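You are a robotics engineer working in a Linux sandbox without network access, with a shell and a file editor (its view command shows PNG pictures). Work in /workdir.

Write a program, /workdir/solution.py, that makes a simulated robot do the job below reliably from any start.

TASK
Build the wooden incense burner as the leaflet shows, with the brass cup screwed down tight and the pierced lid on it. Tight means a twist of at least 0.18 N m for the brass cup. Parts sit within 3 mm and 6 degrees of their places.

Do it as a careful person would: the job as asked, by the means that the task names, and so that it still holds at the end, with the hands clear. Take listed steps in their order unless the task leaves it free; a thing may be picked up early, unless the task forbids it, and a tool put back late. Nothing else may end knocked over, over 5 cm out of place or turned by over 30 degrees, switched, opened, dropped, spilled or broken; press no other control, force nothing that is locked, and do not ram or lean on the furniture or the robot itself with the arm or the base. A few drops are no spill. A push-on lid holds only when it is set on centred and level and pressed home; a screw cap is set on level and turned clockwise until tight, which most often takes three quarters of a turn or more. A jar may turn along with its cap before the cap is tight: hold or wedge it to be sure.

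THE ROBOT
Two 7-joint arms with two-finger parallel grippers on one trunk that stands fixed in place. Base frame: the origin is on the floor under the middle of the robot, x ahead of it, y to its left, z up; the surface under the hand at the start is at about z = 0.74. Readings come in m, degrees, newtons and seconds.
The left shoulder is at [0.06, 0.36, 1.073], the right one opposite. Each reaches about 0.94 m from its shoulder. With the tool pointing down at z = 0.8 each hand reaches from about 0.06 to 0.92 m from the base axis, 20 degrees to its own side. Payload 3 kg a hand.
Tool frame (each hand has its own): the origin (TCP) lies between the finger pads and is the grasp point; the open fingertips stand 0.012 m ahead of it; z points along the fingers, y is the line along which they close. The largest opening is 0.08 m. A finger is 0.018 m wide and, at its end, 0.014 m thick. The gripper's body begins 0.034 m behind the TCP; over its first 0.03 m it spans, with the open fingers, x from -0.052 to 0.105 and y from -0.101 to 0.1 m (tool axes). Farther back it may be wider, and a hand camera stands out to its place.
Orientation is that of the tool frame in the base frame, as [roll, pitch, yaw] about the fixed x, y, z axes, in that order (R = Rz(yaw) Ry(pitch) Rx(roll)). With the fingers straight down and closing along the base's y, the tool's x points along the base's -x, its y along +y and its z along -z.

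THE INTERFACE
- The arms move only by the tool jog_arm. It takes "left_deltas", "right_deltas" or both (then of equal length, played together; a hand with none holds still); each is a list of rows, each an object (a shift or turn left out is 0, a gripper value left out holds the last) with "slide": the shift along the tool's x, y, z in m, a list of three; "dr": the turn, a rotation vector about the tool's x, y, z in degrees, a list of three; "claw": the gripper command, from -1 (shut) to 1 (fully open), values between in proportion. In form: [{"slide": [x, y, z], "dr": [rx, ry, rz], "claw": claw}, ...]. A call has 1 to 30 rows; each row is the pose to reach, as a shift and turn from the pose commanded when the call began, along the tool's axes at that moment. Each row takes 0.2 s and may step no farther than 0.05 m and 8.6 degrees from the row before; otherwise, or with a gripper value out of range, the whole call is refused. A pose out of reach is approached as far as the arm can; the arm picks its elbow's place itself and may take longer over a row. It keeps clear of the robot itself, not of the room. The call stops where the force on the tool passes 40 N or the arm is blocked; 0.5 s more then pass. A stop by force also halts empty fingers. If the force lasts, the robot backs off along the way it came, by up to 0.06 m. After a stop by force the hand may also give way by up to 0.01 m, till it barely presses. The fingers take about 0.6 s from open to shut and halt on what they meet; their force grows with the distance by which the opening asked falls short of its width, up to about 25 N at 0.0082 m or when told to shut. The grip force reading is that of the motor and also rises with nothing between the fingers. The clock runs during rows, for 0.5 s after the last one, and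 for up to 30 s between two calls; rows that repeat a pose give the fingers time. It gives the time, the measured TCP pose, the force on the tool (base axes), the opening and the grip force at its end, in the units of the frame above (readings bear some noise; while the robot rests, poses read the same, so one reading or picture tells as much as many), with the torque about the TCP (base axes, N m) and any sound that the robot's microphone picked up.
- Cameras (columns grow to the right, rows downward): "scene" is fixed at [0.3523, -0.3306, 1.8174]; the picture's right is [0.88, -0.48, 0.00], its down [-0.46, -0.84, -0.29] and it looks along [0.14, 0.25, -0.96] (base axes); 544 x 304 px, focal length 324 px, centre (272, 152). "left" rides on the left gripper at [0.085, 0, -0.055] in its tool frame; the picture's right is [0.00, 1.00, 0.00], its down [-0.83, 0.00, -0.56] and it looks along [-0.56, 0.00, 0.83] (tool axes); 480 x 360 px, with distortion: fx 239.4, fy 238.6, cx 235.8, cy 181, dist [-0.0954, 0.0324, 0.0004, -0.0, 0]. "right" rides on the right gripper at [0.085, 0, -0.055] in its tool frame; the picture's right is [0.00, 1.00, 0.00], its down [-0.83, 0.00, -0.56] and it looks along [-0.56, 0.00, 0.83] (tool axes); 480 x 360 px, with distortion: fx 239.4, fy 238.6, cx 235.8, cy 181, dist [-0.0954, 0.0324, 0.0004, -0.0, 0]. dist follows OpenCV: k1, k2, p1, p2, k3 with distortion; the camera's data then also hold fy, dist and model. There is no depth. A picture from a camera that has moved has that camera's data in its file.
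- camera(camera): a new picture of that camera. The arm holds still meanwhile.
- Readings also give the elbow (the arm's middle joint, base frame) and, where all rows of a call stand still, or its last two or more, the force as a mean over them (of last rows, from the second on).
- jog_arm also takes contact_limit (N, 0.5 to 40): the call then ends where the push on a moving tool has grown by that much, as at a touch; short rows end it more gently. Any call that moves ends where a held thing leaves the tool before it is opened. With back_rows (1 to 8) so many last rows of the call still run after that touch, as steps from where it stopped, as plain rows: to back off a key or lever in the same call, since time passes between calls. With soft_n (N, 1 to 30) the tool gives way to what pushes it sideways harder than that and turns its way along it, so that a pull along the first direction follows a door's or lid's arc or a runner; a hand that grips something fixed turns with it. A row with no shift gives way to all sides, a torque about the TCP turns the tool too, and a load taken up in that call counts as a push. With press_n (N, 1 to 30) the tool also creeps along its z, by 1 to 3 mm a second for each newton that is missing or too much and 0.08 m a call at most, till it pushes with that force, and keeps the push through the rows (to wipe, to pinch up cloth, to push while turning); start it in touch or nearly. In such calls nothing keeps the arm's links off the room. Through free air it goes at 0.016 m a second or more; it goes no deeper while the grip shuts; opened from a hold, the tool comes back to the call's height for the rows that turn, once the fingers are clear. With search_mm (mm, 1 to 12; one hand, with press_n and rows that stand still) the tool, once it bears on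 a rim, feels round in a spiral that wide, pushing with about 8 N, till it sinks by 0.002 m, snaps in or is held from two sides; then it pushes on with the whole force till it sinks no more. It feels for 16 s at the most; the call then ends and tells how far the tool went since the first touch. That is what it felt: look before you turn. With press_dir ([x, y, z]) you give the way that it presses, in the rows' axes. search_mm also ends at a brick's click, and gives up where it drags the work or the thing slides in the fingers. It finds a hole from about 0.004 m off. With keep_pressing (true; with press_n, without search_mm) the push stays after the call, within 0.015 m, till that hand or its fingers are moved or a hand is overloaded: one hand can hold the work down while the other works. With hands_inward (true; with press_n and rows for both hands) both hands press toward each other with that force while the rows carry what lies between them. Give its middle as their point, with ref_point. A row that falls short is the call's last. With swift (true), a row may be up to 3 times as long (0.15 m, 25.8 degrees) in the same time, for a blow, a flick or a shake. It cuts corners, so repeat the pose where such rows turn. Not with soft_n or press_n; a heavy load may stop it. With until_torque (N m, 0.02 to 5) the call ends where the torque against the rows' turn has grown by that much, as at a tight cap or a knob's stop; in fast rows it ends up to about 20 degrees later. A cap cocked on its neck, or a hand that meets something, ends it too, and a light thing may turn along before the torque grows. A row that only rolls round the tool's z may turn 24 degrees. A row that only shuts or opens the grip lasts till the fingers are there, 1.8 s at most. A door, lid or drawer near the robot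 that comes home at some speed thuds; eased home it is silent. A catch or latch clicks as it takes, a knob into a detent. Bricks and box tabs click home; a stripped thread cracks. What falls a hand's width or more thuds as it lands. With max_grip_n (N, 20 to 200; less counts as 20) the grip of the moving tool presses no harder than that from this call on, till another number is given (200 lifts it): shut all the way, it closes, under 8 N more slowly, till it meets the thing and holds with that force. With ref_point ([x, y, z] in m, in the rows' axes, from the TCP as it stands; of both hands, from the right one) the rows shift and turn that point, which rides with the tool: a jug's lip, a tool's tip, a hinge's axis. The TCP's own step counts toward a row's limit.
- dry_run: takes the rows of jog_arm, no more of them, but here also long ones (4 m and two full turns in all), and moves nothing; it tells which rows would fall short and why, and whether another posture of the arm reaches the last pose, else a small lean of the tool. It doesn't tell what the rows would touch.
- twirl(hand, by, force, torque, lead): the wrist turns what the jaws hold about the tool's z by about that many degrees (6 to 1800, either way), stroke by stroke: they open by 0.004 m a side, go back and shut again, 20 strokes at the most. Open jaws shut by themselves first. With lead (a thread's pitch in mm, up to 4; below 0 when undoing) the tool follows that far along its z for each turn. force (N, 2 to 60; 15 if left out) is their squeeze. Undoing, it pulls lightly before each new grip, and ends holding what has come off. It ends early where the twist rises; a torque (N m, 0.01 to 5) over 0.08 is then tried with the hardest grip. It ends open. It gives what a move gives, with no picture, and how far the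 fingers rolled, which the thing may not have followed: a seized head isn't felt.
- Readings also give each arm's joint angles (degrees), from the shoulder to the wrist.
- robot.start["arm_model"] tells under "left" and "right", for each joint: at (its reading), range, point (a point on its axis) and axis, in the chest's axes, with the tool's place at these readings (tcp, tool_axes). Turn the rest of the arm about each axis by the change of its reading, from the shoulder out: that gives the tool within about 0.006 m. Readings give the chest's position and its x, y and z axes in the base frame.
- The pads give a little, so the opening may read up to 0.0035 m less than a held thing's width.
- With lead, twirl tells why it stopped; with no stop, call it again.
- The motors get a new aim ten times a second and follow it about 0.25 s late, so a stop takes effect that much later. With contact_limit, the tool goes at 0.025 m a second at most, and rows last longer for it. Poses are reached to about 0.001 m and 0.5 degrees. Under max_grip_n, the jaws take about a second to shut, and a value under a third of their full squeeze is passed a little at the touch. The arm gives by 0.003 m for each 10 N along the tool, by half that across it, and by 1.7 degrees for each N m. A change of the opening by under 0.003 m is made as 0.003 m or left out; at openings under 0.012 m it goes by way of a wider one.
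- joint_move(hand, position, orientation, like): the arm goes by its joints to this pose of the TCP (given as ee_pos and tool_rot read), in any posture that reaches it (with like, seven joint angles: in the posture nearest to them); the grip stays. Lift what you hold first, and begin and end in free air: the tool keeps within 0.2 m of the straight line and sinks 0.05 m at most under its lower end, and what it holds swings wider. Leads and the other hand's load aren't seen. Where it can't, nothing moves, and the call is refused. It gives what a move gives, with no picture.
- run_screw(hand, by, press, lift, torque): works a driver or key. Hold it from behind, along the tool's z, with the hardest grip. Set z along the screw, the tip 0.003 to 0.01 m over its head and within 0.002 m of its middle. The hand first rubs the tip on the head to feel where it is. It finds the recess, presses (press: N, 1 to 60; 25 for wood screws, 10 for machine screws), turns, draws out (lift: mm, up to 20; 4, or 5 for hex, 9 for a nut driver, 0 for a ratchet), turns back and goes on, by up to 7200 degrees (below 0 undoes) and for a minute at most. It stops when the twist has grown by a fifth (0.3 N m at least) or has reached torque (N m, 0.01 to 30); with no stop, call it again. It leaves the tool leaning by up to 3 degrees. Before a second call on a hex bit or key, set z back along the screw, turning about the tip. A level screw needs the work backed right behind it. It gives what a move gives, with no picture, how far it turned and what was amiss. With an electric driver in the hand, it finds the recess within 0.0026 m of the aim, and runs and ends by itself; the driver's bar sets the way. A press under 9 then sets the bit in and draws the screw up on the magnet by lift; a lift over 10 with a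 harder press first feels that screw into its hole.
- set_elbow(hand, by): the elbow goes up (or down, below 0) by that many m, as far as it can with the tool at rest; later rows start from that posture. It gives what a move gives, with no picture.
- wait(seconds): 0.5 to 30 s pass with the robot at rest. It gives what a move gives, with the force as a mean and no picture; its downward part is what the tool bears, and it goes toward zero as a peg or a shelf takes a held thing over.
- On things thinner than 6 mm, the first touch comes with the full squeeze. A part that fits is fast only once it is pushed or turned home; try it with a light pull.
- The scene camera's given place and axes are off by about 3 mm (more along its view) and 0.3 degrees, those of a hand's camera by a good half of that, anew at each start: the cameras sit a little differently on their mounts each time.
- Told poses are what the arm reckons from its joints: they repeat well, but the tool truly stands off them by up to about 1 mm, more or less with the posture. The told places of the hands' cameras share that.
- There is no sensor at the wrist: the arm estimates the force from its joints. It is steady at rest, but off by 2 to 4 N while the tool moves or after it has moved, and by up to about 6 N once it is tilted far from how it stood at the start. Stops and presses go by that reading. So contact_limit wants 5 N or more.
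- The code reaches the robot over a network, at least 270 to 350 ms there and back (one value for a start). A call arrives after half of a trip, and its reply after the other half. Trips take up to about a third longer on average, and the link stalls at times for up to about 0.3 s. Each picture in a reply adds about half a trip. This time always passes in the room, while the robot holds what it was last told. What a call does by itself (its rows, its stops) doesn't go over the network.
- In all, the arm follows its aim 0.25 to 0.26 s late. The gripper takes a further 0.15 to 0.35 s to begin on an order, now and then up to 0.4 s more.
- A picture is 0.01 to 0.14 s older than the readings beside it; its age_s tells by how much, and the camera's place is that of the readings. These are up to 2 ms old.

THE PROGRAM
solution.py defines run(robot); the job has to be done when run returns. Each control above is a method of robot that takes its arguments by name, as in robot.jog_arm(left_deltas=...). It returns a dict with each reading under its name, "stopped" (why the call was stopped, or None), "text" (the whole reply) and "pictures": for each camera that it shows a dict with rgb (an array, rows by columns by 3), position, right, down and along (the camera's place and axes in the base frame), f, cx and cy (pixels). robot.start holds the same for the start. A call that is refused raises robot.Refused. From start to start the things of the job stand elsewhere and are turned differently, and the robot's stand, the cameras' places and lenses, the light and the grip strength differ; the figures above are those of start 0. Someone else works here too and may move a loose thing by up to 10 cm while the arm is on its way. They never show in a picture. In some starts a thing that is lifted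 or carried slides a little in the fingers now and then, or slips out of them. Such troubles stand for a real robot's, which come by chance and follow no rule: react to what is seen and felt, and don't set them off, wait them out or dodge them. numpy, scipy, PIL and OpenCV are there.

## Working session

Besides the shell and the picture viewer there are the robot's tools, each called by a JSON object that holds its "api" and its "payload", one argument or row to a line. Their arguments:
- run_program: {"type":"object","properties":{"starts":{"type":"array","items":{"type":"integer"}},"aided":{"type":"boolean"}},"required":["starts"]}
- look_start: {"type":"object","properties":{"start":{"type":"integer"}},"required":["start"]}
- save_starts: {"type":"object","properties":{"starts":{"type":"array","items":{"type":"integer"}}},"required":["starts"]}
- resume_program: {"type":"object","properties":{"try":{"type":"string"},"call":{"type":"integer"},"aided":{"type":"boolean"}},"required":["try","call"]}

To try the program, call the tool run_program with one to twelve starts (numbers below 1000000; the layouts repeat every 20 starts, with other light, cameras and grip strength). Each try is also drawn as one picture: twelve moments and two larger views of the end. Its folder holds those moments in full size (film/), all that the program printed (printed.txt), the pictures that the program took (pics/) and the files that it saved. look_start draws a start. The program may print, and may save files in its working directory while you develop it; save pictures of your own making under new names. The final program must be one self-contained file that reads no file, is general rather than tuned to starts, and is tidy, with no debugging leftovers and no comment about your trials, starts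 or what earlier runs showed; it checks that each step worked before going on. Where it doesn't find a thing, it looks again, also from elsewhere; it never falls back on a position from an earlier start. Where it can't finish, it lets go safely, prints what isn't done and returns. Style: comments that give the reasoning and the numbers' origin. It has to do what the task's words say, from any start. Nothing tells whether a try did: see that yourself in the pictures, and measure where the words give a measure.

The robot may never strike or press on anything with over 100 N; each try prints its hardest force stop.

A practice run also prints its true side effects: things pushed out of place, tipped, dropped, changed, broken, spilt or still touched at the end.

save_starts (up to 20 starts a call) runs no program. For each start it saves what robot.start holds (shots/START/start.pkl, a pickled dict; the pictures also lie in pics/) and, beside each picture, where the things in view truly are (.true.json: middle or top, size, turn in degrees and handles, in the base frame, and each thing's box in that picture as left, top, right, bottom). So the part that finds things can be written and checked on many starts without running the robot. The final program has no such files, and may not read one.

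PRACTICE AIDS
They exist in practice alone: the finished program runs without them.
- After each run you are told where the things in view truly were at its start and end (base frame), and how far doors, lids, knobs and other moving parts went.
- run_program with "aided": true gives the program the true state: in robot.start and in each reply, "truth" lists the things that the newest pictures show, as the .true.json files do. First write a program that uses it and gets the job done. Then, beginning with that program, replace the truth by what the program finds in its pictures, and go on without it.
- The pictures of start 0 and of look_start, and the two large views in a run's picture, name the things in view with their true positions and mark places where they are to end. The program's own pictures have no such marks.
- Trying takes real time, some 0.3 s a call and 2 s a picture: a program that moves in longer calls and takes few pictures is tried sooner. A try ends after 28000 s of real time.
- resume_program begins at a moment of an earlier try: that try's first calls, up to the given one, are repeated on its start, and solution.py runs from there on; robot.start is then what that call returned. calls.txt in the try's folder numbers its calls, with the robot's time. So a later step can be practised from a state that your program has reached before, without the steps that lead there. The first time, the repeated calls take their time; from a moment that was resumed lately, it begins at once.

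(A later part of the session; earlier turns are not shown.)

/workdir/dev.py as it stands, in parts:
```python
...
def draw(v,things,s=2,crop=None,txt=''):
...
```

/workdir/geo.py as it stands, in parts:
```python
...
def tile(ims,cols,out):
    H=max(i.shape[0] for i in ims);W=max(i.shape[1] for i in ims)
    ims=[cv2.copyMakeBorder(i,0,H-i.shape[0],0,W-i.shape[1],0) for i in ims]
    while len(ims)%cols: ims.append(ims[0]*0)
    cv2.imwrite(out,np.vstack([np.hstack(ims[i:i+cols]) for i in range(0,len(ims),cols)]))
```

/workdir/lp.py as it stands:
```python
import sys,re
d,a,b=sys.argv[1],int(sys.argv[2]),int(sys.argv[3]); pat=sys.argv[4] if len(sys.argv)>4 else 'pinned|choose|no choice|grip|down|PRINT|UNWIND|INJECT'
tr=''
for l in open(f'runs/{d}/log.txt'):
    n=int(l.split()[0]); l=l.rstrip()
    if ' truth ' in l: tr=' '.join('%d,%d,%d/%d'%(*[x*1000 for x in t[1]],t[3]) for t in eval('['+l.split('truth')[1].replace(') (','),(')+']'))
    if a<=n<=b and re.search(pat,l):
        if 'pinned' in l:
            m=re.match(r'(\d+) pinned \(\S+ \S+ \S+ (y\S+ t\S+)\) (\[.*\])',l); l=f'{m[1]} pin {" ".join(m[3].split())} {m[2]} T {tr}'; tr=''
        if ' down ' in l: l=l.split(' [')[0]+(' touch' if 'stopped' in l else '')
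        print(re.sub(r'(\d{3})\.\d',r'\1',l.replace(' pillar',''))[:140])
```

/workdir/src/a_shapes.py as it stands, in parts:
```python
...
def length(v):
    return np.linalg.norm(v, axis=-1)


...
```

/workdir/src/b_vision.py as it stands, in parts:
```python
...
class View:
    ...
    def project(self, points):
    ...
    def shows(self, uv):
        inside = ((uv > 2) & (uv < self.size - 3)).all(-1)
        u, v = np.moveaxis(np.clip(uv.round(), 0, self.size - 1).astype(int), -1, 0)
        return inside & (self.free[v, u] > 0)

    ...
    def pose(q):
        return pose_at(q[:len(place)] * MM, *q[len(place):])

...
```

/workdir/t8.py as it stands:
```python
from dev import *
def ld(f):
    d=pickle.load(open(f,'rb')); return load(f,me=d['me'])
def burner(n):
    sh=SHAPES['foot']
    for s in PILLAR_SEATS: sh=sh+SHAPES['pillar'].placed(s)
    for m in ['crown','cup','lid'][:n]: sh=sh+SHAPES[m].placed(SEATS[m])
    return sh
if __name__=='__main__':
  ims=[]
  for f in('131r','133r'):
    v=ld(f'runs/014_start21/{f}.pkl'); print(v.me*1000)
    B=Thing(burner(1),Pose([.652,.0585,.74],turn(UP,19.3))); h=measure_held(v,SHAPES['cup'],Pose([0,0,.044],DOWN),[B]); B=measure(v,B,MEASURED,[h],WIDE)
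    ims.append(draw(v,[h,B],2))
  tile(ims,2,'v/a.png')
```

```bash
cd /workdir; export OMP_NUM_THREADS=1 OPENBLAS_NUM_THREADS=1; for a in "112 crown" "118 crown" "104 cup" "117 cup"; do set -- $a; grep " truth " runs/042_start$1/log.txt | tail -1; done; python lp.py 042_start110 207 260 'pinned|choose|grip|down|PRINT|UNW'; python lp.py 042_start118 137 181 'choose|close|PRINT'; awk '$1>157 && $1<200' runs/042_start104/log.txt | grep table | sed -E 's/ (burner|rack)(\([^)]*\)s[0-9.]+)?\b//g; s/racked.*//; s/\.[0-9] / /g' | head -12; python - <<'EOF'
from t10 import *
ims=[]
for d,lo,hi,p in(('112',203,240,(.513,-.082,.79)),('118',137,165,(.481,-.005,.776)),('104',158,178,(.666,-.232,.766)),('117',160,190,(.394,-.01,.772))):
    vs=[(n,ld(f)) for n in range(lo,hi) for f in glob.glob(f'runs/042_start{d}/{n:03d}?.pkl')]
    vs=sorted([(length(v.pose.p-p)+length(v.project(p)-v.centre)/1000,n,v) for n,v in vs if v.shows(v.project(p))],key=lambda x:x[0])[:2]
    for _,n,v in vs:
        im=draw(v,[],2); c=np.clip(np.array([960,720])-(v.project(p)*2).astype(int),150,[810,570]); im=im[c[1]-150:c[1]+150,c[0]-150:c[0]+150].copy(); cv2.putText(im,f'{d} {n}',(4,14),0,.5,(255,255,255)); ims.append(im)
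tile(ims,4,'v/a.png')
EOF
```

```text
174 truth ('pillar', [0.51, 0.112, 0.931], 106.0, 180)
344 truth ('crown', [0.481, -0.005, 0.776], 135.0, 9)
307 truth ('cup', [0.666, -0.232, 0.766], 55.0, 180)
356 truth ('cup', [0.394, -0.01, 0.772], -55.0, 166)
216 pin [ 484 -326 765] y71.7 t72.3 T 484,-325,766/70
217 choose right 22.8 12 (491 -311 770 y63.3 t0.0) 6
224 grip cup 0.0519 (41.6 -0.0 13.3 y-8.0 t107)
226 choose right -30.7 -12 (510 -380 770 y30.0 t0.2) 163
229 down (510 -380 771 y29.9 t0.1) touch
240 pin [ 496. -389 763] y28.1 t72.8 T 495,-388,766/70
241 choose right -13.3 -11 (510 -381 770 y31.4 t135) 12
246 PRINT Setback: the right hand didn't get through (stopped in row 1 (right hand): the arm was blocked (forearm on something outside); the
251 UNWIND [-5.2, -27.4, -15.7, 150, -8.5, 55.7, -14.7]
257 pin [ 496 -389 763] y33.5 t71.6 T 495,-388,766/70
258 choose right 16.7 -11 (510 -380 770 y31.1 t135) 12
159 choose left -9.7 124 (511 -36.8 775 y37.9 t21.5) 4
164 close crown (481 -11.6 755 y40.9 t0.0)s0.31
164 PRINT Setback: the crown isn't where it was.
168 choose left -16.8 -50 (515 -41.2 785 y-136 t21.6) 4
174 close crown (488 -6.5 755 y47.6 t0.0)s0.36
174 PRINT Setback: the crown isn't where it was.
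178 choose left -16.0 46 (452 -38.4 786 y-44.7 t21.6) 5
180 PRINT Setback: the crown isn't where it was.
161 table None lid 
166 table None lid(401 -91 739 y12 t0.0)s1.00 
169 table None lid(402 -91 740 y12 t0.0)s0.93 
171 table None lid(403 -91 739 y12 t0.0)s0.85 cup(693 -235 767 y-184 t90.0)s0.63 
173 table cup lid(402 -89 738 y-8 t0.0)s0.93 
175 table cup lid(402 -90 739 y12 t0.0)s0.98 
177 table cup lid 
179 table None lid 
184 table None lid(401 -91 739 y11 t0.0)s1.00 
187 table None lid(402 -91 740 y26 t0.0)s0.94 
189 table None lid(403 -91 739 y20 t0.0)s0.89 cup(693 -235 767 y-184 t90.0)s0.63 
191 table cup lid(402 -89 739 y17 t0.0)s0.92 
```

View /workdir/v/a.png

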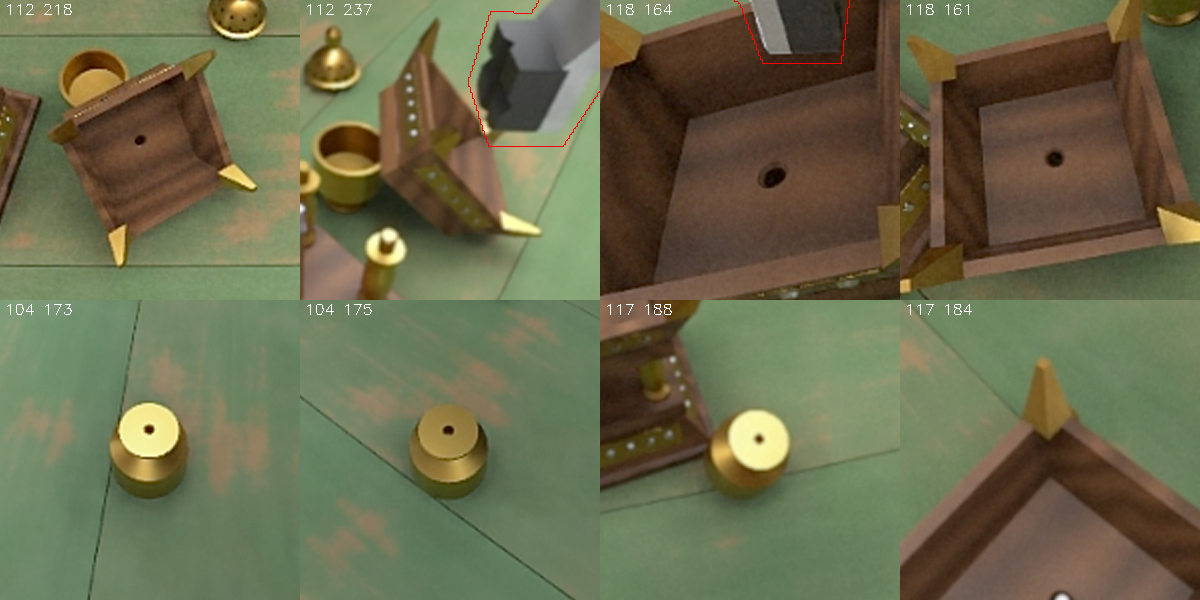

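```bash
cd /workdir && cat build.sh && wc -l src/*.py && cat src/a_shapes.py src/b_vision.py
```

```text
#!/bin/bash
# build.sh [final]  : dev build has log.txt + pkl pictures; final strips #DEV lines
cd /workdir
if [ "$1" = final ]; then cat src/*.py | grep -v '#DEV$' > solution.py; else cat src/*.py devlog.py $1 > solution.py; fi
python -m py_compile solution.py && wc -l solution.py
  266 src/a_shapes.py
  418 src/b_vision.py
  190 src/c_hands.py
  174 src/d_table.py
  686 src/e_build.py
 1734 total
"""Builds the wooden incense burner: four pillars, the crown, the screwed cup, the lid.

Every part is found by fitting the edges of a small 3-D model to a picture from a hand's
camera.  Just before two parts are joined, the held part and the burner are measured in
one and the same picture, so that errors of the arm and of the camera's mount drop out.
Lengths are in metres and angles in degrees unless a name or comment says otherwise.
"""
from collections import namedtuple
from contextlib import suppress
from functools import cached_property, partial

import cv2
import numpy as np
from scipy.ndimage import binary_fill_holes
from scipy.spatial import KDTree
from scipy.spatial.transform import Rotation

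MM = 0.001
TABLE_Z = 0.74
UP = np.array([0.0, 0.0, 1.0])


# ---------------------------------------------------------------- poses

def turn(axis, angle):
    return Rotation.from_rotvec(unit(axis) * angle, degrees=True).as_matrix()


def rotvec(matrix):
    return Rotation.from_matrix(matrix).as_rotvec(degrees=True)


def rotmat(vector):
    return Rotation.from_rotvec(vector, degrees=True).as_matrix()


def length(v):
    return np.linalg.norm(v, axis=-1)


def unit(v):
    v = np.asarray(v, float)
    return v / np.maximum(length(v), 1e-12)[..., None]


def wrap(angle, period=360.0):
    return (angle + period / 2) % period - period / 2


def bearing(v):
    return np.degrees(np.arctan2(v[1], v[0]))


def angle_between(a, b):
    return np.degrees(np.arctan2(length(np.cross(a, b)), np.dot(a, b)))


def swing(a, b):
    """The smallest rotation that takes direction a to direction b."""
    return turn(np.cross(a, b), angle_between(a, b))


class Pose:
    """A rigid placement; a @ b chains two of them, pose(points) places points."""

    def __init__(self, p=(0, 0, 0), R=None):
        self.p = np.array(p, float)
        self.R = np.eye(3) if R is None else R

    def __call__(self, points):
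        return np.asarray(points, float) @ self.R.T + self.p

    def __matmul__(self, other):
        return Pose(self(other.p), self.R @ other.R)

    def inverse(self):
        return Pose(-self.R.T @ self.p, self.R.T)

    def shifted(self, by):
        return Pose(self.p + by, self.R)

    def raised(self, by):
        return self.shifted(UP * by)

    def at_height(self, height):
        return self.raised(height - self.height)

    @property
    def height(self):
        return self.p[2] - TABLE_Z

    @property
    def axis(self):
        return self.R[:, 2]

    @property
    def yaw(self):
        return bearing(self.R[:, 1]) - 90

    @property
    def tilt(self):
        return angle_between(self.axis, UP)


def without_spin(pose, like):
    """A round part's pose, spun about its own axis so as to be as near to another as it gets."""
    return Pose(pose.p, swing(like.axis, pose.axis) @ like.R)


# ---------------------------------------------------------------- models of the parts

WOOD, BRASS, GREY, OTHER = 1, 2, 3, 4


class Shape:
    """A mesh of flat quads, with the edges between them that a picture can show."""

    def __init__(self, quads, stuff, edges, sides, sharp):
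        self.quads, self.stuff = quads, stuff    # corners and material of each face
        self.edges, self.sides = edges, sides    # ends of each edge, normals on its two sides
        self.sharp = sharp                       # edges that show inside the outline too
        self.normals = face_normals(quads)
        self.corners = np.unique(edges.reshape(-1, 3).round(6), axis=0)

    @cached_property
    def dots(self):
        """Points about 6 mm apart all along the edges."""
        start, end = self.edges.transpose(1, 0, 2)
        points = np.linspace(start, end, 35).reshape(-1, 3)
        return points[np.unique((points / (6 * MM)).round(), axis=0, return_index=True)[1]]

    def placed(self, pose):
        return Shape(pose(self.quads), self.stuff, pose(self.edges), self.sides @ pose.R.T,
                     self.sharp)

    def __add__(self, other):
        fields = ("quads", "stuff", "edges", "sides", "sharp")
        return Shape(*(np.concatenate([getattr(self, f), getattr(other, f)]) for f in fields))

    @property
    def middle(self):
        return (self.corners.min(0) + self.corners.max(0)) / 2

    def resting(self, xy, yaw, tilt):
        """Its pose on the table with its middle over xy, tipped by tilt toward yaw."""
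        R = turn(UP, yaw) @ turn([0, 1, 0], tilt)
        x, y, _ = R @ self.middle
        return Pose([xy[0] - x, xy[1] - y, TABLE_Z - (self.corners @ R[2]).min()], R)


def face_normals(quads):
    return unit(np.cross(quads[..., 2, :] - quads[..., 0, :], quads[..., 3, :] - quads[..., 1, :]))


def ring_of(count, radius, z):
    a = np.arange(count) * 2 * np.pi / count
    radius *= 1 + (np.pi / count) ** 2 / 6       # a polygon as wide as the circle on average
    return np.c_[radius * np.cos(a), radius * np.sin(a), np.full(count, z)]


def oblong(half_x, half_y, z, centre=0.0):
    signs = np.array([[1, -1], [1, 1], [-1, 1], [-1, -1]])
    return np.c_[signs * [half_x, half_y] + centre, np.full(4, z)]


def loft(rings, stuff, bend=63):
    """The surface through rings (mm, anticlockwise), listed up the outside and then inward.

    Where two faces meet at more than bend degrees, the edge between them counts as visible.
    """
    a = np.array(rings, float) * MM
    b = np.roll(a, -1, axis=1)
    quads = np.stack([a[:-1], b[:-1], b[1:], a[1:]], axis=2)
    n = face_normals(quads)

    def pairs(*couples):
        return np.concatenate([np.stack(c, axis=2).reshape(-1, 2, 3) for c in couples])

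    edges = pairs((a[1:-1], b[1:-1]), (a[:-1], a[1:]))
    sides = pairs((n[:-1], n[1:]), (n, np.roll(n, 1, axis=1)))
    sharp = (sides[:, 0] * sides[:, 1]).sum(1) < np.cos(np.radians(bend))
    quads = quads.reshape(-1, 4, 3)
    return Shape(quads, np.full(len(quads), stuff), edges, sides, sharp)


def closed(profile):
    return [(0, profile[0][1]), *profile, (0, profile[-1][1])]


def turned(profile, stuff=BRASS, bend=63):
    count = 32 if max(r for r, _ in profile) > 10 else 12
    return loft([ring_of(count, r, z) for r, z in closed(profile)], stuff, bend)


def squared(profile):
    return loft([oblong(half, half, z) for half, z in closed(profile)], WOOD)


def mouth(at):
    """The rim of a hole in a face that looks up."""
    a = ring_of(16, HOLE_RADIUS, 0) * MM + at
    edges = np.stack([a, np.roll(a, -1, axis=0)], axis=1)
    return Shape(np.zeros((0, 4, 3)), np.zeros(0, int), edges, np.tile(UP, (16, 2, 1)),
                 np.ones(16, bool))


# Profiles as (radius or half width, height) in mm, measured on close-up pictures of the
# parts.  A part's own origin is the middle of its underside.
FOOT_PROFILE = [(58, 0), (58, 11.7), (53.5, 11.7), (41.7, 34.3), (41.7, 56)]
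ROD_PROFILE = [(2.7, 56), (2.7, 131)]
CROWN_PROFILE = [(41.8, 0), (41.8, 15.5), (53.2, 43.4), (46.8, 43.4), (36.2, 15.5)]
HORN_PROFILE = [(6.9, 43.4, 46.3), (2.1, 61.5, 55.9)]        # third: offset along x and y
PILLAR_PROFILE = [(3, 0), (4, 1.8), (4, 10), (8.5, 10), (8.5, 13), (4.5, 17), (7.8, 28),
                  (7.8, 42), (4.5, 53), (8.5, 57), (8.5, 60), (4, 60), (4, 68.2), (3, 70)]
CUP_PROFILE = [(17.9, 0), (17.9, 3.4), (9.8, 7), (9.8, 14), (24.8, 21), (26.5, 28.3), (26.5, 52.7),
               (23.4, 52.7), (23.4, 24.2)]
LID_PROFILE = [(20, 0), (22.5, 8), (27.3, 8), (27.3, 9.3), (25, 12.5), (20.5, 20.7), (13.3, 28.7),
               (4, 32.8), (4, 36.7), (7.3, 38.3), (7.3, 48.1), (2.5, 53.7)]
HOLE_RADIUS = 4.4

# Where the parts belong in the foot's frame: the pillars' 10 mm pegs sink into the foot and
# the crown, the cup rests on the rod's thread until it is screwed down onto the crown's floor,
# and the lid's lip sinks into the cup.
PEG = 10 * MM
PILLAR_SEATS = [Pose(np.array([28 * x, 28 * y, 46]) * MM)
                for x, y in ((1, 1), (-1, 1), (-1, -1), (1, -1))]
SEATS = {"crown": Pose(UP * 106 * MM), "cup": Pose(UP * 125 * MM), "lid": Pose(UP * 166 * MM)}
SCREWED_DOWN = Pose(UP * 121 * MM)
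RACK_SEATS = [Pose(np.array([x, 0, 16]) * MM) for x in (-69, -23, 23, 69)]
END_OVER_END = Pose(UP * 70 * MM, turn([1, 0, 0], 180))      # a pillar is the same both ways up


def make_shapes():
    foot = squared(FOOT_PROFILE) + turned(ROD_PROFILE, OTHER)
    for seat in PILLAR_SEATS:
        foot += mouth(seat.raised(PEG).p)
    crown = squared(CROWN_PROFILE) + mouth(UP * CROWN_PROFILE[-1][1] * MM)
    (_, low, inner), (_, high, outer) = HORN_PROFILE
    horn = loft([oblong(half, half, z, centre) for half, z, centre in
                 [(0, low, inner), *HORN_PROFILE, (0, high, outer)]], BRASS)
    for yaw in (0, 90, 180, 270):
        crown += horn.placed(Pose(R=turn(UP, yaw)))
    rack = loft([oblong(100 * k, 30 * k, z) for k, z in closed([(1, 0), (1, 26)])], GREY)
    # Where pillars come and go, the model only knows that they may hide something.
    ghost = turned(PILLAR_PROFILE, OTHER)
    ghost = Shape(ghost.quads, ghost.stuff, ghost.edges[:0], ghost.sides[:0], ghost.sharp[:0])
    return {"foot": foot, "uncounted foot": sum(map(ghost.placed, PILLAR_SEATS), foot),
            "bare rack": rack, "rack": sum(map(ghost.placed, RACK_SEATS), rack),
            "pillar": turned(PILLAR_PROFILE, bend=37), "crown": crown,
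            "cup": turned(CUP_PROFILE), "lid": turned(LID_PROFILE)}


SHAPES = make_shapes()


class Thing:
    """A shape at a pose; score tells how well the last picture agreed with it (0 to 1)."""

    def __init__(self, shape, pose, score=0.0):
        self.shape, self.pose, self.score = shape, pose, score

    @property
    def middle(self):
        return self.pose(self.shape.middle)


# ---------------------------------------------------------------- pictures

# A finger's side view as (outward from its pad's face, along the tool) in mm, in two convex
# pieces and about 1 mm too large; the fingers are 18 to 21 mm wide.
FINGER_PIECES = ([(-0.5, 9.7), (14.5, 9.7), (15.5, -7), (-0.5, -7)],
                 [(8, -6), (16, -5), (27, -24), (27, -36), (13, -36)])
# The pad's face toward the camera (x), its thickness, and its front and back end (z), in mm.
PAD = [8.75, 8.9, 9.0, -6.2]


def ramp(x, zero, one):
    return np.clip((x - zero) / (one - zero), 0, 1)


def sample(image, uv):
    uv = uv.astype(np.float32)
    flat = uv.reshape(len(uv), -1, 2)
    values = cv2.remap(image, flat[..., 0], flat[..., 1], cv2.INTER_CUBIC,
                       borderMode=cv2.BORDER_REPLICATE)
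    return values.reshape(uv.shape[:-1] + image.shape[2:])


class View:
    """One picture with its camera; tool and opening tell where the fingers hide it."""

    def __init__(self, picture, tool=None, opening=0.0, mount_error=(0, 0, 0)):
        axes = np.array([picture["right"], picture["down"], picture["along"]], float).T
        self.pose = Pose(picture["position"], Rotation.from_matrix(axes).as_matrix())
        self.focal = np.array([picture["f"], picture.get("fy", picture["f"])])
        self.centre = np.array([picture["cx"], picture["cy"]])
        self.dist = np.array(picture.get("dist", np.zeros(5)), float)
        self.rgb = np.asarray(picture["rgb"], np.float32)
        self.size = np.array(self.rgb.shape[1::-1])
        self.tool, self.opening = tool, opening
        self.free = np.ones(self.rgb.shape[:2], np.uint8)
        if tool is not None:
            self.pose = self.pose.shifted(tool.R @ mount_error)
            self._mask_fingers()
        self._read_colours()

    def _mask_fingers(self):
        for side in (-1, 1):
            for piece in FINGER_PIECES:
                points = [(x * MM, side * (self.opening / 2 + y * MM), z * MM)
                          for y, z in piece for x in (-10.5, 10.5)]
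                outline = cv2.convexHull(self.project(self.tool(points)).astype(np.float32))
                cv2.fillConvexPoly(self.free, outline.round().astype(np.int32), 0)
        self.free = cv2.erode(self.free, np.ones((3, 3), np.uint8))

    def _read_colours(self):
        """The green paint of the table serves as the reference for cast and brightness."""
        smooth = cv2.GaussianBlur(self.rgb, (0, 0), 1.0)
        r, g, b = smooth.transpose(2, 0, 1)
        paint = (g > 1.12 * r) & (g > 1.2 * b) & (g > 35) & (self.free > 0)
        usual = np.array([80, 110, 66], np.float32)
        gain = usual / np.median(smooth[paint], axis=0) if paint.mean() > 0.02 else usual / usual
        hue, sat, val = cv2.split(cv2.cvtColor(smooth * gain, cv2.COLOR_RGB2HSV))
        hue = wrap(hue)
        lit = ramp(val, 12, 24)
        self.paint = ramp(hue, 62, 78) * ramp(hue, 170, 150) * ramp(sat, 0.15, 0.25) * lit
        self.ground = self.paint                 # what a loose part can lie on
        self.white = ramp(sat, 0.3, 0.22) * ramp(val, 110, 135)
        wood = ramp(hue, -5, 5) * ramp(hue, 38, 29) * ramp(sat, 0.2, 0.3) * lit
        yellow = ramp(hue, 26, 34) * ramp(hue, 80, 66) * lit
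        brass = yellow * ramp(sat, 0.5, 0.62)
        gleam = yellow * ramp(sat, 0.08, 0.15) * ramp(val, 110, 135)
        brass = np.maximum(brass, gleam * cv2.dilate(brass, np.ones((9, 9))))
        grey = ramp(sat, 0.32, 0.22) * ramp(val, 165, 135) * ramp(val, 25, 40)
        # The wood carries brass trim, brass mirrors the wood, and pillars stand on the rack.
        self.likeness = {WOOD: np.minimum(wood + 0.8 * brass, 1),
                         BRASS: np.minimum(brass + 0.4 * wood, 1),
                         GREY: np.minimum(grey + 0.5 * brass, 1)}
        # Edges are sought in brightness and two colour differences, because brass in the
        # shade is no darker than the paint.  The root evens out contrast in dark corners.
        r, g, b = np.sqrt(cv2.GaussianBlur(self.rgb, (0, 0), 0.6) * gain + 8).transpose(2, 0, 1)
        self.tones = cv2.merge([0.3 * r + 0.59 * g + 0.11 * b, r - g, 0.35 * (r + g) - 0.7 * b])

    def project(self, points):
        c = (np.asarray(points, float) - self.pose.p) @ self.pose.R
        x, y = (np.clip(c[..., k] / np.maximum(c[..., 2], 1e-3), -9, 9) for k in (0, 1))
        k1, k2, p1, p2, k3 = self.dist
        rr = np.minimum(x * x + y * y, 2.5)      # the lens formula only holds inside the picture
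        scale = 1 + rr * (k1 + rr * (k2 + rr * k3))
        u = x * scale + 2 * p1 * x * y + p2 * (rr + 2 * x * x)
        v = y * scale + p1 * (rr + 2 * y * y) + 2 * p2 * x * y
        return np.stack([u, v], axis=-1) * self.focal + self.centre

    def shows(self, uv):
        inside = ((uv > 2) & (uv < self.size - 3)).all(-1)
        u, v = np.moveaxis(np.clip(uv.round(), 0, self.size - 1).astype(int), -1, 0)
< truncated lines 369-389 >
...um(1)
        for k in range(4):
            wall = unit(np.cross(quads[:, k - 1], quads[:, k])).astype(np.float32)
            behind &= rays @ wall.T <= 1e-7
        return behind.any(1)

    def outline(self, thing, others=(), spacing=3.0):
        """Points along the visible edges of a thing, with the edges' normals in the picture."""
        shape = thing.shape
        to_eye = thing.pose.inverse()(self.pose.p) - shape.edges.mean(1)
        front = (shape.sides * to_eye[:, None]).sum(2) > 0
        ends = thing.pose(shape.edges[(front.sum(1) == 1) | (shape.sharp & front.all(1))])
        uv = self.project(ends)
        spans = np.minimum(length(uv[:, 1] - uv[:, 0]), 300) + 1e-9
        total = np.cumsum(spans)
        along = np.arange(0.5, total[-1], max(spacing, total[-1] / 900))
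        k = np.searchsorted(total, along)
        way = ends[k, 1] - ends[k, 0]
        points = ends[k, 1] - way * ((total[k] - along) / spans[k])[:, None]
        keep = self.shows(self.project(points))
        keep[keep] = ~self.hidden(points[keep], [thing, *others])
        return points[keep], self.across(points[keep], way[keep])

    def across(self, points, ways):
        tangent = unit(self.project(points + 0.1 * MM * unit(ways)) - self.project(points))
        return tangent[:, ::-1] * [1, -1]

    def edges_near(self, uv, normals, reach):
        """The four clearest edges along each normal: offsets in pixels and weights (0 to 1)."""
        offsets = np.arange(-reach - 1, reach + 1.25, 0.5)
        tangents = normals[:, ::-1] * [-1, 1]
        line = uv[:, None] + normals[:, None] * offsets[:, None]
        strips = [sample(self.tones, line + k * tangents[:, None]) for k in (-1.3, 0, 1.3)]
        tones = sum(strips) / 3
        slope = length(tones[:, 2:] - tones[:, :-2])
        skew = length(strips[2] - strips[0])[:, 2:-2] / 2.6      # edges that run another way
        before, peak, after = slope[:, :-2], slope[:, 1:-1], slope[:, 2:]
        height = np.where((peak > before) & (peak >= after), peak - 1.5 * skew, 0)
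        place = offsets[2:-2] + 0.25 * (after - before) / np.maximum(2 * peak - before - after, 1e-6)
        best = np.argsort(-height, axis=1)[:, :4]
        height = np.take_along_axis(height, best, 1)
        place = np.where(height > 0, np.take_along_axis(place, best, 1), 0)
        return place, ramp(height, 0.1, 0.55)    # grain and wood figure stay below 0.15


# ---------------------------------------------------------------- fitting models to pictures

def settle(residuals, weights, jacobian, prior, drift, reach):
    """Least squares in which each model point picks its own edge, ever more strictly.

    prior is the expected size of each unknown, drift how far they have gone already.
    """
    step = np.zeros(jacobian.shape[1])
    stiffness = 1 / np.asarray(prior, float) ** 2
    for width in np.geomspace(reach / 2, max(reach / 6, 0.6), 8):
        miss = residuals - (jacobian @ step)[:, None]
        belief = weights * np.exp(-0.5 * (miss / width) ** 2)
        belief /= belief.sum(1, keepdims=True) + 0.25
        trust = 0.3 / width ** 2                 # neighbouring points err together
        normal = trust * (jacobian.T * belief.sum(1)) @ jacobian + np.diag(stiffness)
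        pull = trust * jacobian.T @ (belief * miss).sum(1) - stiffness * (drift + step)
        step += np.linalg.solve(normal, pull)
    return step


# How freely a fit may move a thing: mm along and degrees about x, y, z.
ON_TABLE = (30, 30, 0.3, 0.01, 0.01, 30)
MEASURED = (10, 10, 2, 0.15, 0.15, 10)           # height and tilt soak up the camera's errors
LOOSE = (10, 10, 10, 15, 15, 15)
SEATED = (5, 5, 1, 0.7, 0.7, 2)
# In the tool's axes; a held part can only slide and swing along the pads.
HELD_FAST = (1, 0.7, 0.7, 0.1, 0.1, 0.1)
HELD_SLID = (3, 1, 12, 0.1, 0.1, 0.1)
HELD_SWUNG = (8, 1, 12, 2, 12, 2)
# How far each round of a fit looks for edges, in pixels; close up, 20 are about 10 mm.
WIDE = (20, 10, 5, 2)
FOUND = 0.45         # right fits score 0.55 to 0.9, a model on the wrong spot rarely over 0.4


def edge_equations(view, thing, others, reach, frame):
    """For each point of the outline: the edges near it, and how each motion would shift it."""
    points, normals = view.outline(thing, others, 2.0 if reach < 4 else 3.5)
    if len(points) < 12:
        return None
    uv = view.project(points)
    motions = [axis * MM for axis in frame.R.T]
    motions += [np.radians(np.cross(axis, points - frame.p)) for axis in frame.R.T]
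    jacobian = np.stack([((view.project(points + 0.1 * m) - uv) * normals).sum(1) * 10
                         for m in motions], axis=1)
    return *view.edges_near(uv, normals, reach), jacobian


def fit(views, thing, freedom, others=(), reaches=(8, 4, 2), frame=None):
    """Moves a thing until its edges lie on the pictures'; frame gives the axes of freedom."""
    frame = frame or Pose(thing.middle)
    thing = Thing(thing.shape, thing.pose)
    drift = np.zeros(6)
    for reach in reaches:
        equations = [edge_equations(view, thing, others, reach, frame) for view in views]
        if not any(equations):
            return thing
        residuals, weights, jacobian = map(np.concatenate, zip(*filter(None, equations)))
        step = settle(residuals, weights, jacobian, freedom, drift, reach)
        drift += step
        shift = frame.R @ step[:3] * MM
        thing.pose = Pose(frame.p + shift, rotmat(frame.R @ step[3:])) @ thing.pose.shifted(-frame.p)
        frame = frame.shifted(shift)
    thing.score = edge_score(residuals - (jacobian @ step)[:, None], weights)
    return thing


def edge_score(offsets, weights):
    """The share of a model's points that have a clear edge within about a pixel."""
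    return (ramp(weights, 0.05, 0.45) * ramp(abs(offsets), 1.5, 0.7)).max(1).mean()


def shows_through(view, thing, screen):
    """The score of those edges of a thing which the screen would hide, if it were there."""
    points, normals = view.outline(thing, spacing=2.0)
    behind = view.hidden(points, [screen])
    if behind.sum() < 8:
        return 0.0
    return edge_score(*view.edges_near(view.project(points[behind]), normals[behind], 2))


def mount_error(view):
    """How far the camera sits off its told place (tool axes), from where it shows the pads.

    The open pads are black, so the right offset has dark just inside four of their edges.
    """
    x, thick, front, back = PAD
    points, outward = [], []
    for side in (-1, 1):
        inner, outer = side * (view.opening / MM / 2 + np.array([0, thick]))
        for a, b, out in (((x, outer, front), (x, outer, back), (0, side, 0)),
                          ((x, outer, back), (-x, outer, back), (0, side, 0)),
                          ((x, inner, front), (x, outer, front), UP),
                          ((-x, inner, back), (-x, outer, back), -UP)):
            points += list(np.linspace(a, b, 12)[2:-2])
            outward += [out] * 8
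    grid = np.mgrid[-8:9, -8:9, -8:9].reshape(3, -1).T
    brightness = view.tones[..., 0].copy()
    best = np.zeros(3)
    for step in (1.0, 0.2):
        trials = best + step * grid
        dark, light = (sample(brightness, view.project(view.tool(
            (points + gap * np.array(outward) - trials[:, None]) * MM))) for gap in (-0.5, 0.5))
        best = trials[np.tanh((light - dark) / 3).sum(1).argmax()]
    return best * MM


def fringe(mask):
    gap = cv2.distanceTransform((mask == 0).astype(np.uint8), cv2.DIST_L2, 3)
    return (gap > 1.5) & (gap < 6)


def silhouettes(view, things):
    """A picture of the first thing's materials, with OTHER for the rest and for the fingers."""
    quads, _, stuff, owner = view.front_faces(things)
    corners = (view.project(quads + view.pose.p) * 16).round().astype(np.int32)
    canvas = np.zeros(view.free.shape, np.uint8)
    for k in np.argsort(-length(quads).max(1)):
        cv2.fillConvexPoly(canvas, corners[k], OTHER if owner[k] else int(stuff[k]), shift=4)
    canvas[view.free == 0] = OTHER
    return canvas


def colour_agreement(view, thing, others):
    """Near 1 if the thing's pixels show its materials and the pixels round it don't."""
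    canvas = silhouettes(view, [thing, *others])
    own = (canvas > 0) & (canvas < OTHER)
    if own.sum() < 40:
        return 0.0
    inside = sum(view.likeness[kind][canvas == kind].sum() for kind in view.likeness) / own.sum()
    outside = (view.likeness[thing.shape.stuff[0]] * (canvas == 0))[fringe(own)].mean()
    return float(ramp(inside, 0.3, 0.8) * ramp(outside, 0.8, 0.1))


def measure(view, thing, freedom, others=(), reaches=(8, 4, 2)):
    """A fit whose score also counts the colours and how much of the thing is in the picture."""
    thing = fit([view], thing, freedom, others, reaches)
    if thing.score:
        thing.score *= colour_agreement(view, thing, others) * ramp(view.share_of(thing), 0.1, 0.4)
    return thing


def measure_held(view, shape, grip, others):
    """A part between the fingers, which was last seen at grip (its pose in the tool's frame)."""
    def fitted(freedom, reaches, drop=0):
        start = Thing(shape, (view.tool @ grip).raised(-drop * MM))
        return fit([view], start, freedom, others, reaches, view.tool)

    # A picture tells a small, shiny part's lean only to 3 degrees, whereas it stood exactly
    # upright when it was gripped: it takes a much better fit to believe that it has swung.
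    doubt = 0.12 if shape.stuff[0] == BRASS else -0.02
    guesses = [(fitted(HELD_FAST, (4, 2)), 0)]
    guesses += [(fitted(HELD_SLID, (12, 5, 2), drop), 0.03) for drop in range(-12, 25, 6)]
    guesses += [(fitted(HELD_SWUNG, (14, 8, 4, 2), drop), doubt) for drop in (0, 8, 16)]
    log('hyp', *[round(float(max(g[0].score for g in guesses[i:j])), 2) for i, j in ((0, 1), (1, 8), (8, 11))])  #DEV
    return max(guesses, key=lambda guess: guess[0].score - guess[1])[0]


# ---------------------------------------------------------------- searching a whole picture

# The part of the table that either hand reaches, as a grid of 5 mm cells.
CELL = 5 * MM
GRID = np.stack(np.meshgrid(np.arange(0.15, 0.95, CELL), np.arange(-0.7, 0.7, CELL), [TABLE_Z],
                            indexing="ij"), axis=-1)[:, :, 0]


def from_above(view, image, height=0.0):
    uv = view.project(GRID + UP * height)
    return sample(image, uv) * view.shows(uv)


def blobs(view, image, height, width):
    """Places on the table where a patch of about that width stands out in image."""
    plan = from_above(view, image, height)
    sigma = width / CELL / 3
    contrast = cv2.GaussianBlur(plan, (0, 0), sigma) - cv2.GaussianBlur(plan, (0, 0), 2.5 * sigma)
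    ground = cv2.GaussianBlur(from_above(view, view.ground, height), (0, 0), 2.5 * sigma)
    peaks = (ground > 0.1) & (contrast > 0.12) & (contrast == cv2.dilate(contrast, np.ones((9, 9))))
    return GRID[peaks][np.argsort(-contrast[peaks])][:, :2]


def convex_mask(view, shape, pose):
    hull = cv2.convexHull(view.project(pose(shape.corners)).astype(np.float32))
    return cv2.fillConvexPoly(np.zeros_like(view.free), (hull * 16).astype(np.int32), 1, shift=4)


def unexplained(view, things):
    """The pixels that show neither the fingers nor any of the things."""
    if not things:
        return view.free > 0
    return cv2.dilate(silhouettes(view, things), np.ones((5, 5), np.uint8)) == 0


def evidence_for(shape, view, pixels):
    """Above 0 where those pixels have the shape's colour, below where they don't."""
    return (view.likeness[shape.stuff[0]] - 0.45) * pixels


def cover(evidence, shape, pose_at, place, angles):
    """Shifts and turns a shape until it covers the most evidence (a picture for each view)."""
    def pose(q):
        return pose_at(q[:len(place)] * MM, *q[len(place):])

    def worth(q):
        masks = {view: convex_mask(view, shape, pose(q)) for view in evidence}
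        return sum(cv2.mean(evidence[view], mask)[0] * cv2.countNonZero(mask)
                   for view, mask in masks.items())

    best = np.r_[place / MM, angles]
    most = worth(best)
    for size in (12, 6, 3, 1.5):
        for step in np.tile(np.eye(len(best)) * size, (len(place) + (size > 6), 1)):
            for trial in (best + step, best - step):
                value = worth(trial)
                if value > most:
                    most, best = value, trial
    return most, pose(best)


def detect(view, shape, width, attitudes, others=()):
    """Every place where the shape may rest on the table in one of the attitudes (yaw, tilt)."""
    pixels = unexplained(view, others)
    evidence = {view: evidence_for(shape, view, pixels)}
    found = []
    height = min(shape.dots[:, 2].mean(), width / 2)
    for xy in blobs(view, view.likeness[shape.stuff[0]] * pixels, height, width)[:5]:
        covers = [cover(evidence, shape, partial(shape.resting, tilt=tilt), xy, [yaw])
                  for yaw, tilt in attitudes]
        for worth, pose in sorted(covers, key=lambda entry: -entry[0])[:3]:
            # The ground round it tells a real part from those printed on the leaflet.
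            mask = convex_mask(view, shape, pose)
            around = fringe(mask) & pixels
            on_ground = view.ground[around].sum() / max(around.sum(), 1)
            if worth > 0 and on_ground > 0.25:
                rough = Thing(shape, pose)
                found += [measure(view, start, MEASURED, others, (4, 2))
                          for start in (rough, fit([view], rough, ON_TABLE, others, (12, 6)))]
                # On a pillar 10 pixels wide, gleams outshine the edges: its colour has to do.
                if width < 0.04 and length(pose.p - view.pose.p) < 0.48:
                    agreement = (colour_agreement(view, rough, others) * ramp(on_ground, 0.4, 0.7)
                                 * ramp(pixels[mask > 0].mean(), 0.3, 0.6))
                    found.append(Thing(shape, pose, FOUND + 0.2 * (agreement - 0.65)))
    return sorted(found, key=lambda thing: -thing.score)


def triangulate(views, sightings, lookalikes, others):
    """A part's pose in space from several pictures, to about 2 mm and 2 degrees.

    A sighting is a camera's place and the part as fitted from there on the table's level;
    if it lies higher, it is nearer on the same line of sight.
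    """
    def pose_at(seen, middle, yaw, tilt):
        R = turn(UP, yaw) @ turn(np.cross(UP, seen.pose.axis), tilt) @ seen.pose.R
        return Pose(middle, R) @ Pose(-shape.middle)

    shape = sightings[0][1].shape
    evidence = {view: evidence_for(shape, view, unexplained(view, lookalikes)) for view in views}
    covers = [cover(evidence, shape, partial(pose_at, seen),
                    seen.middle + unit(eye - seen.middle) * nearer * MM, [0, 0])
              for eye, seen in sightings for nearer in (0, 20, 40, 60)]
    _, pose = max(covers, key=lambda entry: entry[0])
    return fit(views, Thing(shape, pose), LOOSE, others, (10, 5, 2)).pose
```

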